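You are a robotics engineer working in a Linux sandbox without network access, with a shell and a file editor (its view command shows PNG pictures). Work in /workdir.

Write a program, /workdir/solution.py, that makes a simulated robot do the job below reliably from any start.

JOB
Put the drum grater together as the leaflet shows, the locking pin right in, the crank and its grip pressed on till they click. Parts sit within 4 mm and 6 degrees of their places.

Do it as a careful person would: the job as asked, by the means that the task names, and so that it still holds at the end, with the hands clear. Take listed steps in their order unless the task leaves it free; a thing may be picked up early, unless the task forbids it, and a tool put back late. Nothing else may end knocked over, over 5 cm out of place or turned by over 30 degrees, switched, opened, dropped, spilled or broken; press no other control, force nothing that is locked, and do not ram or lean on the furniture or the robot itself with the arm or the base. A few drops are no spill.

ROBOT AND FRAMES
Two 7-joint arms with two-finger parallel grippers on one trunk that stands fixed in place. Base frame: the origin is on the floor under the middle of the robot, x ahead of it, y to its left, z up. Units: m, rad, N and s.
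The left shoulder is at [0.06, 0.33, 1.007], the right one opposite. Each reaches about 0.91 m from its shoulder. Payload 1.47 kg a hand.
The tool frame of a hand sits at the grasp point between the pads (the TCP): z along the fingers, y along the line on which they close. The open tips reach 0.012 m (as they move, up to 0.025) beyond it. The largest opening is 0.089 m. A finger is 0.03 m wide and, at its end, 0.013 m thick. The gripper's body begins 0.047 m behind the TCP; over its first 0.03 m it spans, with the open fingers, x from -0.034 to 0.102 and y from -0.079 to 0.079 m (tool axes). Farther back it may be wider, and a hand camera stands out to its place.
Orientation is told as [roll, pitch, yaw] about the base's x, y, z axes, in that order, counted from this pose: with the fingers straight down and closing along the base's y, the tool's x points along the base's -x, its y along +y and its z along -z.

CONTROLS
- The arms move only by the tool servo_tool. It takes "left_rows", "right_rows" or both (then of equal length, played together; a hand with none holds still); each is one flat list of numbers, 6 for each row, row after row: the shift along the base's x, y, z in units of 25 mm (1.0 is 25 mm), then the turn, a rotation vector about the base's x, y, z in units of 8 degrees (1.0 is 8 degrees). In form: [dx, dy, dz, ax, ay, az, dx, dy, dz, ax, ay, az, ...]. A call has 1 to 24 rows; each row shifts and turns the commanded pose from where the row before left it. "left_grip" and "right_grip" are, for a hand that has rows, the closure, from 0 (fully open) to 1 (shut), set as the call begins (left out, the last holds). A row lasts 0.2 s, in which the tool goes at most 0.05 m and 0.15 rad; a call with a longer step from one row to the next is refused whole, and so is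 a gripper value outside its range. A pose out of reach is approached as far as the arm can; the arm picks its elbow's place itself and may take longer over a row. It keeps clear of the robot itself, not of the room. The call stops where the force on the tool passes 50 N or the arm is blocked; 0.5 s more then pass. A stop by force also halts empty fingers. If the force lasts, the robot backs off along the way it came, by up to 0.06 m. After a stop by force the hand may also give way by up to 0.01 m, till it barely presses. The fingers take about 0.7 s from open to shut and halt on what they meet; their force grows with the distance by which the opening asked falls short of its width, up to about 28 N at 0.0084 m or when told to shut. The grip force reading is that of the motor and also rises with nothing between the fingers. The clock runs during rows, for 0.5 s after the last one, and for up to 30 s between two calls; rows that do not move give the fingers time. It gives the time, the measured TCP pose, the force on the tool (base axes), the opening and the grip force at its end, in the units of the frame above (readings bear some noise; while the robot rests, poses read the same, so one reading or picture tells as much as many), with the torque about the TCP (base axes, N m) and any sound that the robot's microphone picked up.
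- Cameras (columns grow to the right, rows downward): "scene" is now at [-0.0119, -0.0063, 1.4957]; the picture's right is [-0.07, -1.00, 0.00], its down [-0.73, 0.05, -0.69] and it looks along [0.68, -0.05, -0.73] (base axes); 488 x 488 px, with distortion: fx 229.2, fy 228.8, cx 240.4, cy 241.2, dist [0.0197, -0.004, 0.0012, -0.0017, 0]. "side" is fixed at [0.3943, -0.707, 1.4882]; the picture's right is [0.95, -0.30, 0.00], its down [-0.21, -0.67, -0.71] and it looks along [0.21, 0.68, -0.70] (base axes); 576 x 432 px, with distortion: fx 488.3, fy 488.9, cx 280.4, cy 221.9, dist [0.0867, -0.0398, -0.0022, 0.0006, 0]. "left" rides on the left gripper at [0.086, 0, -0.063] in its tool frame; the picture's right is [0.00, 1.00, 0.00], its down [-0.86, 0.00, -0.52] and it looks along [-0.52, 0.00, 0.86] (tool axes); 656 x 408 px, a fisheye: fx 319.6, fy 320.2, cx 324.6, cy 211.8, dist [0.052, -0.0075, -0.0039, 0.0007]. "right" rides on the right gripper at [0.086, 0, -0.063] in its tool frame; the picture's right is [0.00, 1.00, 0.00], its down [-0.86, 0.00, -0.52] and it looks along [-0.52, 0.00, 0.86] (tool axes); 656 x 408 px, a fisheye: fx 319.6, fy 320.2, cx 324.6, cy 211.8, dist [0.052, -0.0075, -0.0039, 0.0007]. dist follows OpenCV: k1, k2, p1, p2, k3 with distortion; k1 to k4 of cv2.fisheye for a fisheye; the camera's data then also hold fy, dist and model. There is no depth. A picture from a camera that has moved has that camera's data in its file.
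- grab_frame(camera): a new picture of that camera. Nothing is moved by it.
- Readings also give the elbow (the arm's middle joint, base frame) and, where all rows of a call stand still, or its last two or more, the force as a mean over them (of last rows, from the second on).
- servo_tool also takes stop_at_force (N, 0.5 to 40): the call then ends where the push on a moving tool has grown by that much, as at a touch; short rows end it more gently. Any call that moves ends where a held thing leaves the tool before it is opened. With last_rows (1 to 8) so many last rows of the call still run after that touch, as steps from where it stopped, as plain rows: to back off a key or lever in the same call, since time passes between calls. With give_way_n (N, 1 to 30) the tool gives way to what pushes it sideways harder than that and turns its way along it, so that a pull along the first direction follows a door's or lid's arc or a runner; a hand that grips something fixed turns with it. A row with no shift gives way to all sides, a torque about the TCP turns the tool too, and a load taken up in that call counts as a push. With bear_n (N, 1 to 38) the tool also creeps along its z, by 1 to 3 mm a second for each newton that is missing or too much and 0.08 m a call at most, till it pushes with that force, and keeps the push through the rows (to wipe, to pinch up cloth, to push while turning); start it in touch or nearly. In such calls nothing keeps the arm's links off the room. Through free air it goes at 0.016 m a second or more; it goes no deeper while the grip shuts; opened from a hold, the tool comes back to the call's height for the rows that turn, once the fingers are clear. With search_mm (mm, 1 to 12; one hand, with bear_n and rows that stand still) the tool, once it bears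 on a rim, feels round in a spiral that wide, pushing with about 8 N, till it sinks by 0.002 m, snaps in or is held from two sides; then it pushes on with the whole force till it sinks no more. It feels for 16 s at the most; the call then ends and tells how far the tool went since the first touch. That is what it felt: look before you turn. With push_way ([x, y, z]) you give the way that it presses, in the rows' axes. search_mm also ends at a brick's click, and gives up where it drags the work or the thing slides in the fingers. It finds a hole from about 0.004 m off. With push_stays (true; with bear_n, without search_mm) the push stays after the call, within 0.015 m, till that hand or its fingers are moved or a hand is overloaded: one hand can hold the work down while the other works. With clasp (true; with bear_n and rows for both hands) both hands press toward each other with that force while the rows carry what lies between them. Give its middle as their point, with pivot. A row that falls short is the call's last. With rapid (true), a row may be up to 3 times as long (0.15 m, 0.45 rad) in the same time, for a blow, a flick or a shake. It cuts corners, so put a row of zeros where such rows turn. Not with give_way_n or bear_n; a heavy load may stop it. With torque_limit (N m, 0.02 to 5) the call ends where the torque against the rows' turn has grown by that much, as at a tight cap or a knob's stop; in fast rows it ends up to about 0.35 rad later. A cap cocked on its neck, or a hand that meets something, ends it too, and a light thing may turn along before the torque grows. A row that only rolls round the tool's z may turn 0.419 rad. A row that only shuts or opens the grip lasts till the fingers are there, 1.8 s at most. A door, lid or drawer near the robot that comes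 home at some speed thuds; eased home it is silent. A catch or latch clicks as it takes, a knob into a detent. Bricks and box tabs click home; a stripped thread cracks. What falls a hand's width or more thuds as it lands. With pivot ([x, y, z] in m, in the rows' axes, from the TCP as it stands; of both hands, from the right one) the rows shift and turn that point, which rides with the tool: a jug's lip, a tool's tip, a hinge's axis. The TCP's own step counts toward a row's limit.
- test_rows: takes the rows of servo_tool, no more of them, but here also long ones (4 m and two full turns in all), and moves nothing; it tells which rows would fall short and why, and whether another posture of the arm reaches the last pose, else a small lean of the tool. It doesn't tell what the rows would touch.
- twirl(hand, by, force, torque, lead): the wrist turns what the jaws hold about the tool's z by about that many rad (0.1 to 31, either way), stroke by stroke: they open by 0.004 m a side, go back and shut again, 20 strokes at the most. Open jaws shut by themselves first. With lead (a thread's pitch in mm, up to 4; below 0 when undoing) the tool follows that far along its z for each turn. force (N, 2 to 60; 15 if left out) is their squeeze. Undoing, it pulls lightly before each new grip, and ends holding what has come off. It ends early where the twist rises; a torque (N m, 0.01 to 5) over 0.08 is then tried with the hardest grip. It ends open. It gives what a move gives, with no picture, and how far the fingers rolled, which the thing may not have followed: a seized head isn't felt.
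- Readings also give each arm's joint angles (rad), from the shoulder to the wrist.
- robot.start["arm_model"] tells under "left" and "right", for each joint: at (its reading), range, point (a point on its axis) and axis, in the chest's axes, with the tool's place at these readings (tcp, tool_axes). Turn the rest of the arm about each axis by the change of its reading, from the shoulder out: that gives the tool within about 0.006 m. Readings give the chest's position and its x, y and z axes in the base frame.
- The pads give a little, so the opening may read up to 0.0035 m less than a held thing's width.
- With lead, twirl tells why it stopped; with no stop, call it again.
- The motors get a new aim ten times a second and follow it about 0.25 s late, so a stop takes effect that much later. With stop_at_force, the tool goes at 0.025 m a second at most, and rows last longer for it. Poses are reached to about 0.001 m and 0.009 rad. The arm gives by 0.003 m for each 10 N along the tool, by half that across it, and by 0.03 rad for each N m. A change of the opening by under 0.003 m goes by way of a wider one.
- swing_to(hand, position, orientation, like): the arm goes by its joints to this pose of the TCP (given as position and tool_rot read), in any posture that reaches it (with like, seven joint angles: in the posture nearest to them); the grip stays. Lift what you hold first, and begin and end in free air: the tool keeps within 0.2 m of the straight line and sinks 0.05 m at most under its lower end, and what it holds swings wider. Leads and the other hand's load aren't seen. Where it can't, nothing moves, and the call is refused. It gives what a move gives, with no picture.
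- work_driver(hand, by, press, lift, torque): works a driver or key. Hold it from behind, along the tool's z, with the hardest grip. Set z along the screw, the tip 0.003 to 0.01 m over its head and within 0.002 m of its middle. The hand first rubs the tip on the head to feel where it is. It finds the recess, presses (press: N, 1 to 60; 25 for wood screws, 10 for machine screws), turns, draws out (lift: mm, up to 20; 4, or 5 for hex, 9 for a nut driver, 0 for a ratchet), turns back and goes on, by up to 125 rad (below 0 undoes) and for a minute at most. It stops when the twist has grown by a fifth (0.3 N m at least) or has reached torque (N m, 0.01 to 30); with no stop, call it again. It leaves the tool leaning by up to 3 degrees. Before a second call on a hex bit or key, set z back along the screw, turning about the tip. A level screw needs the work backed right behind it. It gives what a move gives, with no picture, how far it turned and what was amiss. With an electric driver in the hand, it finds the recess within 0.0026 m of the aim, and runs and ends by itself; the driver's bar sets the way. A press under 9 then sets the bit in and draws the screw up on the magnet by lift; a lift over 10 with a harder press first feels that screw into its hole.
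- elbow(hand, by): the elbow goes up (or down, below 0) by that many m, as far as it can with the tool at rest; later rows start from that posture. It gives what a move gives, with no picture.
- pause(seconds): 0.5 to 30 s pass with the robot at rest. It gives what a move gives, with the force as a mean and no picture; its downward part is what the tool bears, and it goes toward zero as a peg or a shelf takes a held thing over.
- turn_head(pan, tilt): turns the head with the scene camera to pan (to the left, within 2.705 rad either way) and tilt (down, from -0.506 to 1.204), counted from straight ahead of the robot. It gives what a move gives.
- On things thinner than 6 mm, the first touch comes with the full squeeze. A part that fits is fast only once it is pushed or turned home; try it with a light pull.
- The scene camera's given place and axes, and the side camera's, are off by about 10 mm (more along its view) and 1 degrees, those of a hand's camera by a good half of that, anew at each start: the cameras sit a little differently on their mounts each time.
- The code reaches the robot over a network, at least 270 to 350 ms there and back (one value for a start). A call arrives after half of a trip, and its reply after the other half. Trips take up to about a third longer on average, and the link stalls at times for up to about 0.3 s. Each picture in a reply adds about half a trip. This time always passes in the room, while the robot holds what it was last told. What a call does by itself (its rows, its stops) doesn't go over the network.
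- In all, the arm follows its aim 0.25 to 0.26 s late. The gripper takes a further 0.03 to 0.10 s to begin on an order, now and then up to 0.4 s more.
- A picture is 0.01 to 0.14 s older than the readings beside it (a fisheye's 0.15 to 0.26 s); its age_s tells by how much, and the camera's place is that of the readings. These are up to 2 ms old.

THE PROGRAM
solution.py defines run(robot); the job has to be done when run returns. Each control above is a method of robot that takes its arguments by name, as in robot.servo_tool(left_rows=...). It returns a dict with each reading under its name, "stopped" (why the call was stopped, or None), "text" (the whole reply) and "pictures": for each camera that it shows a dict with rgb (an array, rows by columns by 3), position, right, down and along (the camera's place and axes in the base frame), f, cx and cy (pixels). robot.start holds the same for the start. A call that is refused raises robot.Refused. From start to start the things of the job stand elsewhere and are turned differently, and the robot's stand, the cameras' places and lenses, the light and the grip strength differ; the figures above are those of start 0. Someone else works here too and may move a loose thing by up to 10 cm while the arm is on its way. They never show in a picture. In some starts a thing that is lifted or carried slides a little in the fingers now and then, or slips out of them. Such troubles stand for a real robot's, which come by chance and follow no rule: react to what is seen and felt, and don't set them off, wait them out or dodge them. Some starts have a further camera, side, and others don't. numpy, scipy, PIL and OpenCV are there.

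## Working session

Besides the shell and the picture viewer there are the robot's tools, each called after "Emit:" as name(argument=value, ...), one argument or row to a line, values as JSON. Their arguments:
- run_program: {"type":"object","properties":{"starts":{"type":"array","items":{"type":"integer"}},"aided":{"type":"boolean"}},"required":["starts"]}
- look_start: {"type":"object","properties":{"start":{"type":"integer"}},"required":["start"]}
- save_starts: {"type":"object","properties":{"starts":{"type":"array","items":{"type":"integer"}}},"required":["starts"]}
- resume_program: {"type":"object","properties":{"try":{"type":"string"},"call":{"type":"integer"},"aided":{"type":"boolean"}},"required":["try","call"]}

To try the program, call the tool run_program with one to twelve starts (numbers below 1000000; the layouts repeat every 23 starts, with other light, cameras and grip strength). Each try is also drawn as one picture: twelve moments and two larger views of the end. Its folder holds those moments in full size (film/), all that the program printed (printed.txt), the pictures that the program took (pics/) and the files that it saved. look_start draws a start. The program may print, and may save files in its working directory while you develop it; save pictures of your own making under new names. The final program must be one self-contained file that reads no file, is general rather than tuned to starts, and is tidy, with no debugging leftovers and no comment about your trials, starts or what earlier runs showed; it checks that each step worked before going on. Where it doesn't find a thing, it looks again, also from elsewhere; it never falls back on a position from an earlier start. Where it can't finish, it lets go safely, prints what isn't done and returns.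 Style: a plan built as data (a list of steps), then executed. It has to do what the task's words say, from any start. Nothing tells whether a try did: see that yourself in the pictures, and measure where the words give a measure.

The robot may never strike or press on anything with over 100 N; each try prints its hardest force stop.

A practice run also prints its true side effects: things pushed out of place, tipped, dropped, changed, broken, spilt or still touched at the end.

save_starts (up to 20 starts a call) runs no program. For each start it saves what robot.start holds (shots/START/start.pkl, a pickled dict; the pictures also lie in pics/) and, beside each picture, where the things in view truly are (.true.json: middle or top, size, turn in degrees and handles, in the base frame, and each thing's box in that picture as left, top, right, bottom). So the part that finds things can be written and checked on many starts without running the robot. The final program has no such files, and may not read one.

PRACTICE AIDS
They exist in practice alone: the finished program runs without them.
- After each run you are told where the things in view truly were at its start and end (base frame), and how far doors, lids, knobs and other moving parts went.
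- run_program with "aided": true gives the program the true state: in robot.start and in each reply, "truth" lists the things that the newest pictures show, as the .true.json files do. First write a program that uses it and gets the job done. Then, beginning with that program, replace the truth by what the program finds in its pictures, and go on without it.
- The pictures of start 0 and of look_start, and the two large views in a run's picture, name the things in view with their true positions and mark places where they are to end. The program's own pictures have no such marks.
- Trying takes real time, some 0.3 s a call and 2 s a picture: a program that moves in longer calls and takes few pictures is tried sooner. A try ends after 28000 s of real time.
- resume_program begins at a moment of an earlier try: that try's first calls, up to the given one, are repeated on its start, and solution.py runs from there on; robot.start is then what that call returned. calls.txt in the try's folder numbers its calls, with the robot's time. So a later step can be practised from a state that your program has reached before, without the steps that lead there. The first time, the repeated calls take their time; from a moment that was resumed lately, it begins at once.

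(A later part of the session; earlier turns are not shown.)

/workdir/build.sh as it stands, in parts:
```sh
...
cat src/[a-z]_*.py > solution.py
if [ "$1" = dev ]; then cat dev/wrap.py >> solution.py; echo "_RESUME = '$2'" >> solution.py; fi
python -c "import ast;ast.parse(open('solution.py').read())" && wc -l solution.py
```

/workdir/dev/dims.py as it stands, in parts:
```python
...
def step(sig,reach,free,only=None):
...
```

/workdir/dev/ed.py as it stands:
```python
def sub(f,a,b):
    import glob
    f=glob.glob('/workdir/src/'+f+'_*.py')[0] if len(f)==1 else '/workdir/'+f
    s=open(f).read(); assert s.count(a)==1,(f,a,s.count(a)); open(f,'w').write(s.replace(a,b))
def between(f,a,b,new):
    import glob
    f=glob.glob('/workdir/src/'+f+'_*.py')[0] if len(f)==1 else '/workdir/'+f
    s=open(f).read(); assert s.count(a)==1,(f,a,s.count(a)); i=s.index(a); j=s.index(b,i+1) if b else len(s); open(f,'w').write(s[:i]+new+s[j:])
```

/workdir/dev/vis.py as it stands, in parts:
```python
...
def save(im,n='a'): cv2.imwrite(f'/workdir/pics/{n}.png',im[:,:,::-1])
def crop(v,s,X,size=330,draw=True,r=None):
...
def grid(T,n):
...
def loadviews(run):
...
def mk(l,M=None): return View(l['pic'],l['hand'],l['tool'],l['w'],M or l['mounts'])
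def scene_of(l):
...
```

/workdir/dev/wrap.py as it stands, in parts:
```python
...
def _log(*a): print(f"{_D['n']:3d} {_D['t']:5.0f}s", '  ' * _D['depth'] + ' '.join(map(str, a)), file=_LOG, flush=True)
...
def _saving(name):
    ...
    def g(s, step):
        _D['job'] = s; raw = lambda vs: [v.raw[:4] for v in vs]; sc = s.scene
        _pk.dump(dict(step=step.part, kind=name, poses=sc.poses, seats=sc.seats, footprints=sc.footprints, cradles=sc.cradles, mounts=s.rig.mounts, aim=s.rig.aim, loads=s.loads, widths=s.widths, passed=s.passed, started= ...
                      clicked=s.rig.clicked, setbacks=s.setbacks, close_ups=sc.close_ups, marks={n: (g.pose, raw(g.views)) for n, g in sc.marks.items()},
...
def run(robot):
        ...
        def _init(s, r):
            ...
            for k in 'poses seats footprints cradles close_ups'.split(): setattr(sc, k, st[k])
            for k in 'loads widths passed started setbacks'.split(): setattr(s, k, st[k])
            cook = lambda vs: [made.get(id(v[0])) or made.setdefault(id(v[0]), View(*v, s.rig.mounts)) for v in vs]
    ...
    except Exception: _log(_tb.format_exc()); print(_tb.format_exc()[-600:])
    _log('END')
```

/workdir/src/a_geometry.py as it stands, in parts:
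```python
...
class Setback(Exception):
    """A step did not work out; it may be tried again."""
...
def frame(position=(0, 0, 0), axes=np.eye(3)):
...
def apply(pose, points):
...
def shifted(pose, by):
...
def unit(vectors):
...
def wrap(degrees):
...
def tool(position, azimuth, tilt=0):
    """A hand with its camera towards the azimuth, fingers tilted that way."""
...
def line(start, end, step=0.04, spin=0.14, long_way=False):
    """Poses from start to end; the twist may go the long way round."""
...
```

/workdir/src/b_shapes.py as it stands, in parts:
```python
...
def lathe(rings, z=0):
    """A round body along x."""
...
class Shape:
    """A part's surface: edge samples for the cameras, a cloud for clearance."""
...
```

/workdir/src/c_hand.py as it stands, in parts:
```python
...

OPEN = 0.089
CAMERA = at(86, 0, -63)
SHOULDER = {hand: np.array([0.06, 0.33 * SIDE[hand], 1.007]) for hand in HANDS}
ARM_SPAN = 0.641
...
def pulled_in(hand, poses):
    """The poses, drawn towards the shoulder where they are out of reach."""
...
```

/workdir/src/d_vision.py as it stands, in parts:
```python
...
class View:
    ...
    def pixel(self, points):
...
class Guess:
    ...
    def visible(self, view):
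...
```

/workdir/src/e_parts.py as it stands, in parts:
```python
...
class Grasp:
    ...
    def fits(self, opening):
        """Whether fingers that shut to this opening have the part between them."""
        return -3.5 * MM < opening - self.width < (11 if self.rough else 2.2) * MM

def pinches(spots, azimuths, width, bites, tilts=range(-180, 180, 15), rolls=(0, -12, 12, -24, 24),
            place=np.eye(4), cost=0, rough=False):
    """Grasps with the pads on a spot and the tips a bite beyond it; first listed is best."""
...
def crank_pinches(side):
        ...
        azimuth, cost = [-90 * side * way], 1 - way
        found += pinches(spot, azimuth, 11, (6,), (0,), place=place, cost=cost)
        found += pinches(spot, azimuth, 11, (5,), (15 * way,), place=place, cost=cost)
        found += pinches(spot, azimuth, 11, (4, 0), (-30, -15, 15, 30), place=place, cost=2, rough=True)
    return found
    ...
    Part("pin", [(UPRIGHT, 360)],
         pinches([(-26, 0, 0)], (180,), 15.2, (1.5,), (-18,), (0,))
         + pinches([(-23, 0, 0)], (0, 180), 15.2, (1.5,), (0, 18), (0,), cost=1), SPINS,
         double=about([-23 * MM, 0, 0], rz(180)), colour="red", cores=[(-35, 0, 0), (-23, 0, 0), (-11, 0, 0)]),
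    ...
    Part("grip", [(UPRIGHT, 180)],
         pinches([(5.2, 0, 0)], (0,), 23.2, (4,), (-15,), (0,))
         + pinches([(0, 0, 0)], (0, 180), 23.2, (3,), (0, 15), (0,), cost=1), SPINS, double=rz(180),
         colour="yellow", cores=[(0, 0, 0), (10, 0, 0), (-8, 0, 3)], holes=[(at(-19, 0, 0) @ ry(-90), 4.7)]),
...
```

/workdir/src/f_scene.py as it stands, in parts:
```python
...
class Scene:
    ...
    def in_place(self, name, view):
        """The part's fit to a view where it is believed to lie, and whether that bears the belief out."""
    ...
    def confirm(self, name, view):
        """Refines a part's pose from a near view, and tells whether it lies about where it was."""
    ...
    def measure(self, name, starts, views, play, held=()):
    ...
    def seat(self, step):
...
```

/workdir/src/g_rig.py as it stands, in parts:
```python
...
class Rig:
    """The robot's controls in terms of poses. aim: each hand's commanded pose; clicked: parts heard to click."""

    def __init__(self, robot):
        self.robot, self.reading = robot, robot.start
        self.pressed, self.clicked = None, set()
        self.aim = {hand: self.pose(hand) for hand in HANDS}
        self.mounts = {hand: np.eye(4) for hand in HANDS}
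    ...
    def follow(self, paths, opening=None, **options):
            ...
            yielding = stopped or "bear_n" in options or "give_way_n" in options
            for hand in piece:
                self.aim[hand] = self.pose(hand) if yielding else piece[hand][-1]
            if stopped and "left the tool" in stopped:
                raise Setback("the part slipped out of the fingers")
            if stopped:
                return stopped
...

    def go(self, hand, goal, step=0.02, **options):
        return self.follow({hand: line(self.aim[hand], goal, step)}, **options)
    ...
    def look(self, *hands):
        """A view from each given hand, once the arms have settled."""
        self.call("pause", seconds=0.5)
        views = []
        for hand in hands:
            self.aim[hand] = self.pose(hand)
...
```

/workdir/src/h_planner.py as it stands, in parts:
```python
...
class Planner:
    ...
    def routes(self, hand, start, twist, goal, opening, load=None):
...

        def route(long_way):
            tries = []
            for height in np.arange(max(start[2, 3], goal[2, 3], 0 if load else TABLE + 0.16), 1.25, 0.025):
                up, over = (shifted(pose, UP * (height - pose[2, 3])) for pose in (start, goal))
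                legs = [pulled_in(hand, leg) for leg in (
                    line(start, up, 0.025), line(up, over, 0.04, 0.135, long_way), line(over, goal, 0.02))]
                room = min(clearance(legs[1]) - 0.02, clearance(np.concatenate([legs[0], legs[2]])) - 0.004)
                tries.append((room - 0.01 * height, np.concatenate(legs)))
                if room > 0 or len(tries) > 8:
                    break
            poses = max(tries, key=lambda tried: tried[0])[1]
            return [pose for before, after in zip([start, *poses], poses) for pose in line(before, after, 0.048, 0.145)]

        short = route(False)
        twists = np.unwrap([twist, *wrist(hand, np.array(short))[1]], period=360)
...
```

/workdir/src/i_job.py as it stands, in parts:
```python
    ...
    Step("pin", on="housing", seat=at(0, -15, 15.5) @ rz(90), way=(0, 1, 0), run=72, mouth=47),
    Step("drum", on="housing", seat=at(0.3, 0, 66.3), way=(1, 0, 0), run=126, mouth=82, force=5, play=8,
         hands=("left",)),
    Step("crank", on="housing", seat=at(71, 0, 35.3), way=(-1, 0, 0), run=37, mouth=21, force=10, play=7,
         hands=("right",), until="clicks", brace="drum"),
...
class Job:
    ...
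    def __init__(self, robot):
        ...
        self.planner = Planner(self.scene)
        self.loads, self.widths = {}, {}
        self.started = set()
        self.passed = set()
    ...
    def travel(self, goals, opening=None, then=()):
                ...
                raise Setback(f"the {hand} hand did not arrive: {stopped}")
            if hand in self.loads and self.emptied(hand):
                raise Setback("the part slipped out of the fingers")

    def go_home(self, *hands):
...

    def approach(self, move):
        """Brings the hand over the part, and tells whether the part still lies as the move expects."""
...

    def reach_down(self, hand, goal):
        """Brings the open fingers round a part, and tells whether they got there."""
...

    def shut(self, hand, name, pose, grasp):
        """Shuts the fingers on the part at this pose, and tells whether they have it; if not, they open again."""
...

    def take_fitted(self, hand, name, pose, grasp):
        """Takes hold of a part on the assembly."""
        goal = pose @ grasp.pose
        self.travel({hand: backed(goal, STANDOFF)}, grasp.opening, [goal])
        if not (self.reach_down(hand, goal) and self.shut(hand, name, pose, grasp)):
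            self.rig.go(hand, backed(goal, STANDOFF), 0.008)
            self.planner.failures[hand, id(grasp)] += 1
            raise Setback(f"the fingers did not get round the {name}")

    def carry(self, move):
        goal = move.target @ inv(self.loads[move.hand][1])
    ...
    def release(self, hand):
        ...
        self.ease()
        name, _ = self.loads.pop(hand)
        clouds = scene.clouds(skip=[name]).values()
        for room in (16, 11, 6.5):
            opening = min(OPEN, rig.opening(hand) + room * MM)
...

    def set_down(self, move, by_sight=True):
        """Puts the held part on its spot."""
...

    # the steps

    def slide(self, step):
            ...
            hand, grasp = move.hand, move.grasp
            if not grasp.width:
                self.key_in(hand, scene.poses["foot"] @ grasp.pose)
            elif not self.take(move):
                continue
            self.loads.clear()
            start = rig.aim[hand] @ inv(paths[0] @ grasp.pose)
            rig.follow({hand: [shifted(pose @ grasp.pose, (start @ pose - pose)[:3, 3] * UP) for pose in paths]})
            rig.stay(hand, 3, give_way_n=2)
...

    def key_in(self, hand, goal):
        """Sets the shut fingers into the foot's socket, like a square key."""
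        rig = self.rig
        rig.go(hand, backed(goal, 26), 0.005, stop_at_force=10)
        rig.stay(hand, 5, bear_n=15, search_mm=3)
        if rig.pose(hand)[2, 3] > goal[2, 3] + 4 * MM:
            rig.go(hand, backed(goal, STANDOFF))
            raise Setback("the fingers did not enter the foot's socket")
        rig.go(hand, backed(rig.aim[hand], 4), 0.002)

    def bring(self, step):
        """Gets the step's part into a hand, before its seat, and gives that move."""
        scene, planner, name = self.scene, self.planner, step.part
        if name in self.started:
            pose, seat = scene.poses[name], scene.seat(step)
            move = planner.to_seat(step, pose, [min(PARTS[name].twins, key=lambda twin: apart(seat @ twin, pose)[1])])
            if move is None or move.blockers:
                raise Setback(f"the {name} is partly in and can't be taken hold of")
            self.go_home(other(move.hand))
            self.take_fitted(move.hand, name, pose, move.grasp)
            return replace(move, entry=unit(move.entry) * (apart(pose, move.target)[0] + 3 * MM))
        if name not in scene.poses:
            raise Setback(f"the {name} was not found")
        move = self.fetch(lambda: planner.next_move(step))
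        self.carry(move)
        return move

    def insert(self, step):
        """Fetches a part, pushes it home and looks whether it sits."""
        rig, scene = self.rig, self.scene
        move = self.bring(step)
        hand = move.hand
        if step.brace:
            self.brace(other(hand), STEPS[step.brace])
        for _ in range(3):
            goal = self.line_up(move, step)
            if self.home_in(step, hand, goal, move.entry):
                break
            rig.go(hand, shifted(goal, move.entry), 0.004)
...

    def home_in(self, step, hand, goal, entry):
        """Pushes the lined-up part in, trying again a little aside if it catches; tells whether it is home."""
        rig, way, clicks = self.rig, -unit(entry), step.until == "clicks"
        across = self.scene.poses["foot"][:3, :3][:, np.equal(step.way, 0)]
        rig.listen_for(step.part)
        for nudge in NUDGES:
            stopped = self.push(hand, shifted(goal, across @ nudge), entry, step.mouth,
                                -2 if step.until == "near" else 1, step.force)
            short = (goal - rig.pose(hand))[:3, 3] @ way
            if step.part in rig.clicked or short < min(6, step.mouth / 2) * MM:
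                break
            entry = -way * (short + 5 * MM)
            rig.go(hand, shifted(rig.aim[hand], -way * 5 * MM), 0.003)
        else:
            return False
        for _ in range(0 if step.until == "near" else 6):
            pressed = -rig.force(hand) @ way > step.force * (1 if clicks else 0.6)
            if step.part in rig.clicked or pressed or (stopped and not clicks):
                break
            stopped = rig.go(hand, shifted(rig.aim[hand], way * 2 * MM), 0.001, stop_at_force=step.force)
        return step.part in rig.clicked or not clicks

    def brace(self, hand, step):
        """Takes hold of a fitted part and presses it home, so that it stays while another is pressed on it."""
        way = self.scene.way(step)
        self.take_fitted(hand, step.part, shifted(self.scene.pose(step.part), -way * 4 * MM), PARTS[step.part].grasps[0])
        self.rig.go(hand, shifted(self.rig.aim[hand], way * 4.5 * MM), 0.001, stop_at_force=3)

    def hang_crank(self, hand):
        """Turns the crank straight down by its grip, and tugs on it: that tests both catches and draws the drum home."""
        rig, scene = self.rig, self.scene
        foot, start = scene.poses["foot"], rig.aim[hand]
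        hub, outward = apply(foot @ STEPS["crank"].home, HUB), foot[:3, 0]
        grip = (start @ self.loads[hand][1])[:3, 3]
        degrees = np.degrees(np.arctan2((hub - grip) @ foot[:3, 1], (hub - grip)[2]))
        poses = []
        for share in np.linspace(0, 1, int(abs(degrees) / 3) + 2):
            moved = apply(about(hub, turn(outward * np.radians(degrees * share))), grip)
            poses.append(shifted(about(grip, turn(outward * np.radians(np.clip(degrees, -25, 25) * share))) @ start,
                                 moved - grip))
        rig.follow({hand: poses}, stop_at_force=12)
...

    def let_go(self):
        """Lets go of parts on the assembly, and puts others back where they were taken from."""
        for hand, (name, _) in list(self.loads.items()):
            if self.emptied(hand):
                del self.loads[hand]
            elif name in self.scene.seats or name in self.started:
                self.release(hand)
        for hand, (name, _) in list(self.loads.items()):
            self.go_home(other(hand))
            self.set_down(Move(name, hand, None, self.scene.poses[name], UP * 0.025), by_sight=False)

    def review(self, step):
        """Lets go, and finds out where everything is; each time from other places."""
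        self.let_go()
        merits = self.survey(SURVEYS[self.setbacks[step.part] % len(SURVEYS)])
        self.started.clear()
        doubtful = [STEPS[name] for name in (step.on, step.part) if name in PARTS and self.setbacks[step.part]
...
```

View /workdir/pics/a.png

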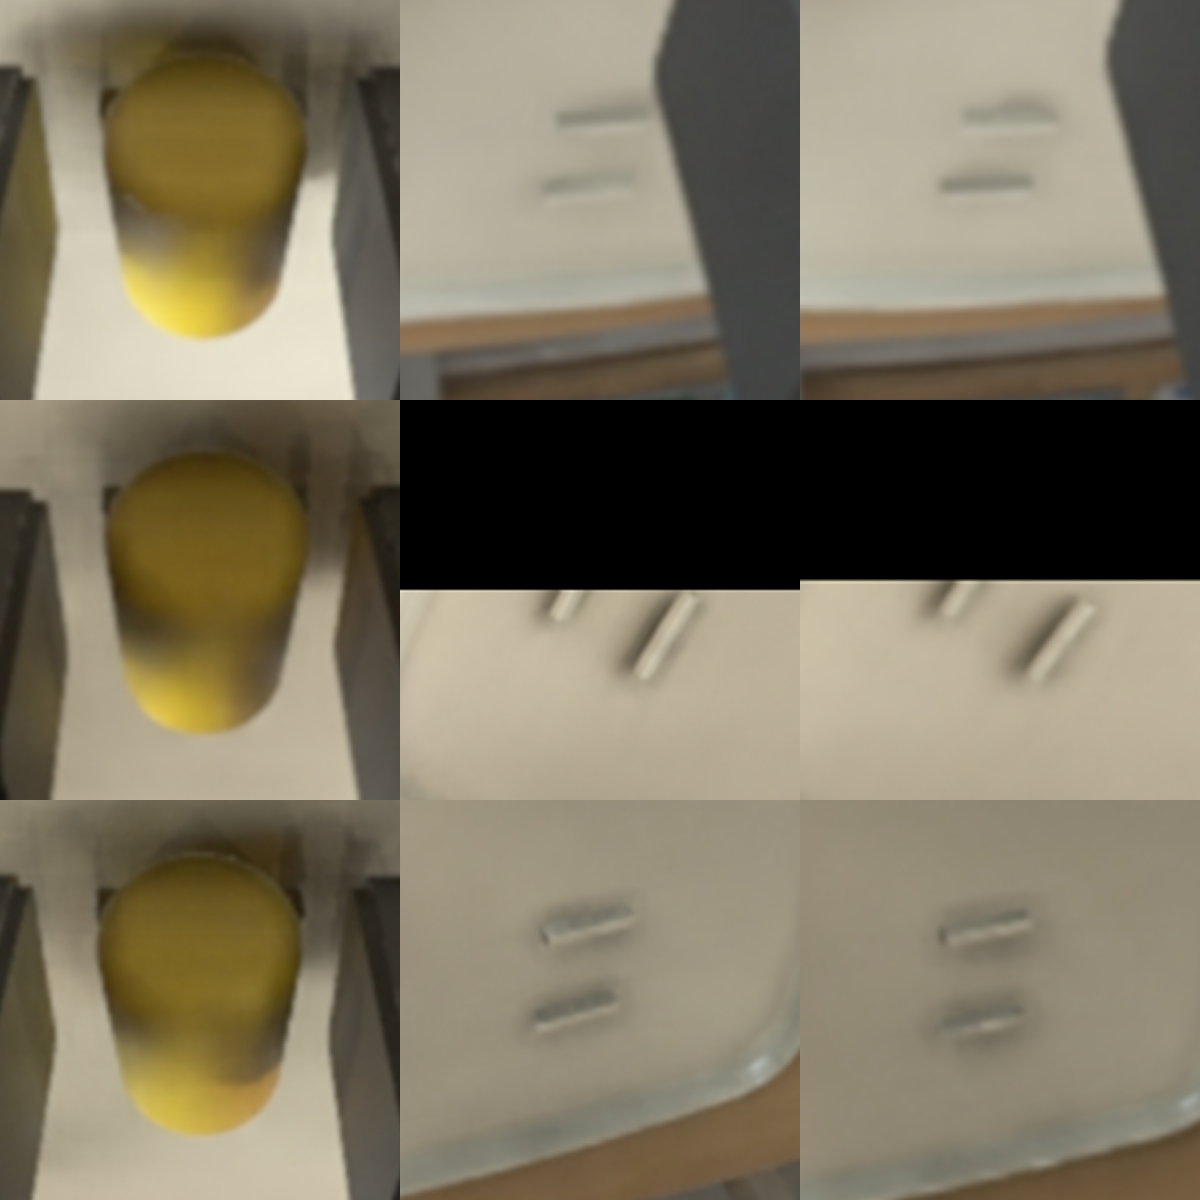

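```bash
cd /workdir/dev && python - <<'E'
from ed import *
# widths and tolerances
sub('e',"return -3.5 * MM < opening - self.width < (11 if self.rough else 2.2) * MM","return -GIVE < opening - self.width < (11 if self.rough else 1.2) * MM")
sub('c',"OPEN = 0.089\n","OPEN = 0.089\nGIVE = 3.5 * MM\n")
sub('e','pinches([(-26, 0, 0)], (180,), 15.2,','pinches([(-26, 0, 0)], (180,), 15.6,')
sub('e','(0, 180), 15.2,','(0, 180), 15.6,')
sub('e','pinches(spot, azimuth, 11, (6,)','pinches(spot, azimuth, 12, (6,)')
sub('e','pinches(spot, azimuth, 11, (5,)','pinches(spot, azimuth, 12, (5,)')
sub('e','pinches(spot, azimuth, 11, (4, 0)','pinches(spot, azimuth, 12, (4, 0)')
sub('e','(0,), 23.2, (4,), (-15,), (0,))','(0,), 23.2, (2.3,), (-15,), (0,))')
sub('e','(0, 180), 23.2, (3,), (0, 15), (0,), cost=1)','(0, 180), 23.2, (2,), (0, 15), (0,), cost=1)')
# rig: holds
sub('g','''    """The robot's controls in terms of poses. aim: each hand's commanded pose; clicked: parts heard to click."""
''','''    """The robot's controls in terms of poses.

    aim: each hand's commanded pose; holds: the width that a hand has between its fingers;
    clicked: the parts that were heard to click.
    """
''')
sub('g',"        self.pressed, self.clicked = None, set()\n","        self.holds, self.pressed, self.clicked = {}, None, set()\n")
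sub('g','''            for hand in piece:
                self.aim[hand] = self.pose(hand) if yielding else piece[hand][-1]
            if stopped and "left the tool" in stopped:
                raise Setback("the part slipped out of the fingers")
''','''            for hand in HANDS if stopped else piece:
                self.aim[hand] = self.pose(hand) if yielding else piece[hand][-1]
            self.check_holds()
''')
sub('g','''    def go(self, hand''','''    def check_holds(self):
        for hand, width in self.holds.items():
            if self.opening(hand) < width - GIVE or f"({hand} hand): the held thing left" in str(self.reading["stopped"]):
                del self.holds[hand]
                raise Setback(f"the part slipped in the {hand} hand")

    def go(self, hand''')
sub('g','''        self.call("pause", seconds=0.5)
''','''        self.call("pause", seconds=0.5)
        self.check_holds()
''')
# job
sub('i',"        self.loads, self.widths = {}, {}\n","        self.loads = {}\n")
sub('i','''            if hand in self.loads and self.emptied(hand):
                raise Setback("the part slipped out of the fingers")
''','')
between('i',"    def shut(","    def take_fitted(",'''    def key_in(self, hand, goal):
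        """Sets the shut fingers into the foot's socket, like a square key, and tells whether they got in."""
        rig = self.rig
        if rig.go(hand, backed(goal, 26), 0.005, stop_at_force=10):
            return False
        rig.stay(hand, 5, bear_n=15, search_mm=3)
        entered = rig.pose(hand)[2, 3] < goal[2, 3] + 4 * MM
        rig.go(hand, backed(rig.aim[hand], 4), 0.002)
        return entered

    def shut(self, hand, name, pose, grasp):
        """Shuts the fingers on the part at this pose, and tells whether they have it and nothing else."""
        rig = self.rig
        for _ in range(2):
            missed = (inv(rig.pose(hand)) @ pose @ grasp.pose)[:3, 3] * [1, 0, 1]
            rig.stay(hand, opening=0)
            if grasp.fits(rig.opening(hand)):
                self.loads[hand], rig.holds[hand] = (name, frame(missed) @ inv(grasp.pose)), grasp.width
                return True
            rig.stay(hand, opening=grasp.opening)
            rig.go(hand, backed(rig.aim[hand], 1.5))
        return False

    def take(self, move):
        """Takes hold of a loose part. If it is not where it was seen, the hand backs off and finds it again."""
        rig, scene, hand, name, grasp = self.rig, self.scene, move.hand, move.part, move.grasp
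        goal = scene.poses[name] @ grasp.pose
        arrived = self.reach_down(hand, goal) if grasp.width else self.key_in(hand, goal)
        if (arrived and scene.in_place(name, *rig.look(hand))[1]
                and (not grasp.width or self.shut(hand, name, scene.poses[name], grasp))):
            return True
        rig.go(hand, pulled_in(hand, backed(goal, STANDOFF)), 0.01)
        rig.go(hand, pulled_in(hand, shifted(rig.aim[hand], UP * 0.06)), opening=OPEN)
        if scene.confirm(name, *rig.look(hand)):
            self.planner.failures[hand, id(grasp)] += 1
        return False

''')
between('i',"    def take_fitted(","    def carry(",'''    def take_fitted(self, hand, name, pose, grasp):
        """Takes hold of a part on the assembly, from just over it."""
        goal = pose @ grasp.pose
        if not (self.reach_down(hand, goal) and self.shut(hand, name, pose, grasp)):
            self.rig.go(hand, backed(goal, STANDOFF), 0.008)
            self.planner.failures[hand, id(grasp)] += 1
            raise Setback(f"the fingers did not get round the {name}")

''')
between('i',"    def approach(","    def reach_down(",'''    def hover(self, hand, pose, grasp):
        """Brings the open hand over a part at this pose."""
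        goal = pose @ grasp.pose
        self.travel({hand: backed(goal, STANDOFF)}, grasp.opening, [goal])

    def approach(self, move):
        """Brings the hand over the part, and tells whether the part still lies as the move expects."""
        self.go_home(other(move.hand))
        self.hover(move.hand, self.scene.poses[move.part], move.grasp)
        return self.scene.confirm(move.part, *self.rig.look(move.hand))

''')
sub('i','''        name, _ = self.loads.pop(hand)
''','''        name, _ = self.loads.pop(hand)
        rig.holds.pop(hand, None)
''')
between('i',"    def set_down(","    # the steps",'''    def set_down(self, move):
        """Puts the held part on its spot."""
        self.carry(move)
        self.push(move.hand, self.line_up(move), move.entry, 0, 4, 4)
        self.scene.poses[move.part], self.scene.views[move.part] = move.target, []
        self.release(move.hand)

    def fetch(self, next_move):
        """Makes moves until the final one has its part in the hand; all but the foot are lifted."""
        for _ in range(12):
            move = next_move()
            if move is None:
                return None
            if self.approach(move) and self.take(move):
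                if move.part != "foot":
                    self.rig.go(move.hand, shifted(self.rig.aim[move.hand], UP * LIFT), 0.007)
                if move.final:
                    return move
                self.set_down(move)
        raise Setback("the parts keep being in the way")

''')
sub('i','''            if not grasp.width:
                self.key_in(hand, scene.poses["foot"] @ grasp.pose)
            elif not self.take(move):
                continue
            self.loads.clear()
''','''            self.loads.clear()
            rig.holds.clear()
''')
s=open('/workdir/src/i_job.py').read()
i=s.rindex("    def key_in("); j=s.index("    def bring(")
open('/workdir/src/i_job.py','w').write(s[:i]+s[j:])
sub('i','''            self.take_fitted(move.hand, name, pose, move.grasp)
''','''            self.hover(move.hand, pose, move.grasp)
            self.take_fitted(move.hand, name, pose, move.grasp)
''')
between('i',"    def home_in(","    def hang_crank(",'''    def home_in(self, step, hand, goal, entry):
        """Pushes the lined-up part in, trying again a little aside if it catches; tells whether it is home."""
        rig, way, clicks = self.rig, -unit(entry), step.until == "clicks"
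        across = self.scene.poses["foot"][:3, :3][:, np.equal(step.way, 0)]
        braced = {holder: rig.aim[holder] for holder in self.loads}

        def advance(metres, pace, **options):
            goals = {**braced, hand: shifted(rig.aim[hand], way * metres)}
            return rig.follow({holder: line(rig.aim[holder], goals[holder], pace) for holder in goals}, **options)

        rig.listen_for(step.part)
        for nudge in NUDGES:
            stopped = self.push(hand, shifted(goal, across @ nudge), entry, step.mouth,
                                -2 if step.until == "near" else 1, min(step.force, 7))
            short = (goal - rig.pose(hand))[:3, 3] @ way
            if step.part in rig.clicked or short < min(6, step.mouth / 2) * MM:
                break
            entry = -way * (short + 5 * MM)
            advance(-5 * MM, 0.003)
        else:
            return False
        for _ in range(0 if step.until == "near" else 7):
            pressed = -rig.force(hand) @ way > step.force * (1 if clicks else 0.6)
            if step.part in rig.clicked or pressed or (stopped and not clicks):
                break
            stopped = advance(2 * MM, 0.001, stop_at_force=step.force)
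        return step.part in rig.clicked or not clicks

    def brace(self, hand, step):
        """Takes hold of a fitted part and moves it right home, so that it stays while another is pressed on it."""
        rig, scene, grasp = self.rig, self.scene, PARTS[step.part].grasps[0]
        self.hover(hand, scene.seat(step), grasp)
        pose, _, belief = scene.sight_part(step, rig.look(hand))
        if belief < PLAUSIBLE:
            raise Setback(f"the {step.part} can't be made out")
        short = scene.way(step) * ((scene.seat(step) - pose)[:3, 3] @ scene.way(step))
        self.take_fitted(hand, step.part, shifted(scene.seat(step), -short), grasp)
        rig.go(hand, shifted(rig.aim[hand], short), 0.001, stop_at_force=5)

''')
sub('i','Step("drum", on="housing", seat=at(0.3, 0, 66.3)','Step("drum", on="housing", seat=at(0, 0, 65.6)')
sub('i','Step("crank", on="housing", seat=at(71, 0, 35.3)','Step("crank", on="drum", seat=at(71, 0, -31.3)')
between('i',"    def let_go(","    def review(",'''    def let_go(self):
        """Lets go of parts on the assembly, and feels others back down to where they were taken from."""
        rig, scene = self.rig, self.scene
        for hand, (name, _) in list(self.loads.items()):
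            if hand not in rig.holds and rig.opening(hand) < 1.5 * MM:
                del self.loads[hand]
            elif name in scene.seats or name in self.started:
                self.release(hand)
        for hand, (name, hold) in list(self.loads.items()):
            move = Move(name, hand, None, scene.poses[name], UP * (0.025 if hand in rig.holds else 0.06))
            self.go_home(other(hand))
            self.carry(move)
            self.push(hand, move.target @ inv(hold), move.entry, 0, 10, 4)
            self.release(hand)

''')
# sloping carries
between('h',"        def route(long_way):","        short = route(False)",'''        def route(long_way):
            tries = []
            for height in np.arange(start[2, 3] if load else max(start[2, 3], goal[2, 3], TABLE + 0.16), 1.25, 0.025):
                up, over = (shifted(pose, UP * max(height - pose[2, 3], 0)) for pose in (start, goal))
                legs = [pulled_in(hand, leg) for leg in (
                    line(start, up, 0.025), line(up, over, 0.04, 0.135, long_way), line(over, goal, 0.02))]
                room = min(clearance(legs[1]) - 0.02, clearance(np.concatenate([legs[0], legs[2]])) - 0.004)
                tries.append((room - 0.01 * height, np.concatenate(legs)))
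                if room > 0 or height > max(start[2, 3], goal[2, 3]) + 0.2:
                    break
            poses = max(tries, key=lambda tried: tried[0])[1]
            return [pose for before, after in zip([start, *poses], poses) for pose in line(before, after, 0.048, 0.145)]

''')
sub('dev/wrap.py',"widths=s.widths","holds=s.rig.holds")
sub('dev/wrap.py',"for k in 'loads widths passed started setbacks'.split()","s.rig.holds = st['holds']\n            for k in 'loads passed started setbacks'.split()")
sub('dev/wrap.py',"    _log('END')","    import resource; _log('END', resource.getrusage(0).ru_maxrss // 1024, 'MB', int(_tm.process_time()), 's cpu')")
E
cat > t28.py <<'E'
from vis import *
T=[]
for run in ['024_start46','024_start54','024_start57','027_start50','027_start52','027_start56']:
    L=loadviews(run)
    for l in L:
        if not l['tag'].startswith('line_up crank crank'): continue
        S=scene_of(l); v=mk(l); S.seats['drum']=STEPS['drum'].home; held=[('crank',v.tool@l['loads']['right'][1])]
        S.fit_assembly([v],held)
        b=S.measure('drum',[S.pose('drum')],[v],(2,1.5,0.01,0.2,0.2,0.5),held); h=S.measure('housing',[S.pose('housing')],[v],(1.2,1.2,0.01,0.2,0.2,1.5),held)
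        t=[t for t in l['truth'] if t['name']=='grater drum'][0]; R=S.poses['foot'][:3,:3]
        tip=lambda X: (apply(X,np.array([0.06,0,0]))-apply(S.pose('drum'),np.array([0.06,0,0])))@R*1e3
        print(run,l['n'],f'drum {b.score:.2f} seen {b.seen:.0f}',tip(b.pose),'by housing',tip(h.pose@STEPS['drum'].seat),'true centre',(np.array(t['centre'])-S.pose('drum')[:3,3])@R*1e3)
        im=crop(v,Shape(lathe([(0,5),(1,5)])),b.pose@at(55,0,0),300,False,r=50); p=v.pixel(apply(b.pose,np.array([0.0555,0,0])))
        for a in (v.pixel(apply(b.pose,b.shape.points[b.visible(v)]))-p)*3+150: cv2.circle(im,tuple(np.round(a*8).astype(int)),7,(0,255,0),-1,cv2.LINE_AA,3)
        T.append(im)
save(grid(T,5))
E
OPENBLAS_NUM_THREADS=1 python t28.py
```

```text
024_start46 202 drum 0.48 seen 37 [-1.4 -0.1  0. ] by housing [ 0.4 -0.3  0.1] true centre [-2.4 -0.4 -0.6]
024_start54 254 drum 0.45 seen 16 [-0.5  1.4 -0. ] by housing [ 2.1  2.  -0. ] true centre [-1.   0.9 -0.6]
024_start57 243 drum 0.61 seen 34 [0.2 1.3 0. ] by housing [1.3 1.6 0.1] true centre [-1.5  0.2 -0.6]
027_start50 431 drum 0.49 seen 37 [-1.1  0.2  0. ] by housing [ 0.6 -0.3  0.2] true centre [-2.3 -1.3 -0.6]
027_start52 191 drum 0.53 seen 37 [-1.6  0.2  0. ] by housing [ 0.1 -0.  -0. ] true centre [-0.9  0.2 -0.6]
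027_start56 190 drum 0.60 seen 28 [-0.3  0.4  0. ] by housing [1.3 1.1 0.1] true centre [-1.4  0.8 -0.6]
027_start56 193 drum 0.55 seen 34 [-0.4  0.3 -0. ] by housing [1.  1.4 0. ] true centre [-1.7  0.6 -0.6]
027_start56 203 drum 0.40 seen 36 [-0.1  0.4  0. ] by housing [-0.   0.3  0.2] true centre [-7.9  0.6 -0.6]
027_start56 212 drum 0.38 seen 31 [ 0.8 -0.1  0. ] by housing [-0.4 -0.4  0.1] true centre [-12.8   1.3  -0.6]
027_start56 296 drum 0.42 seen 37 [-1.1 -0.3 -0. ] by housing [-0.3  0.1  0.2] true centre [-8.   0.4 -0.6]
```

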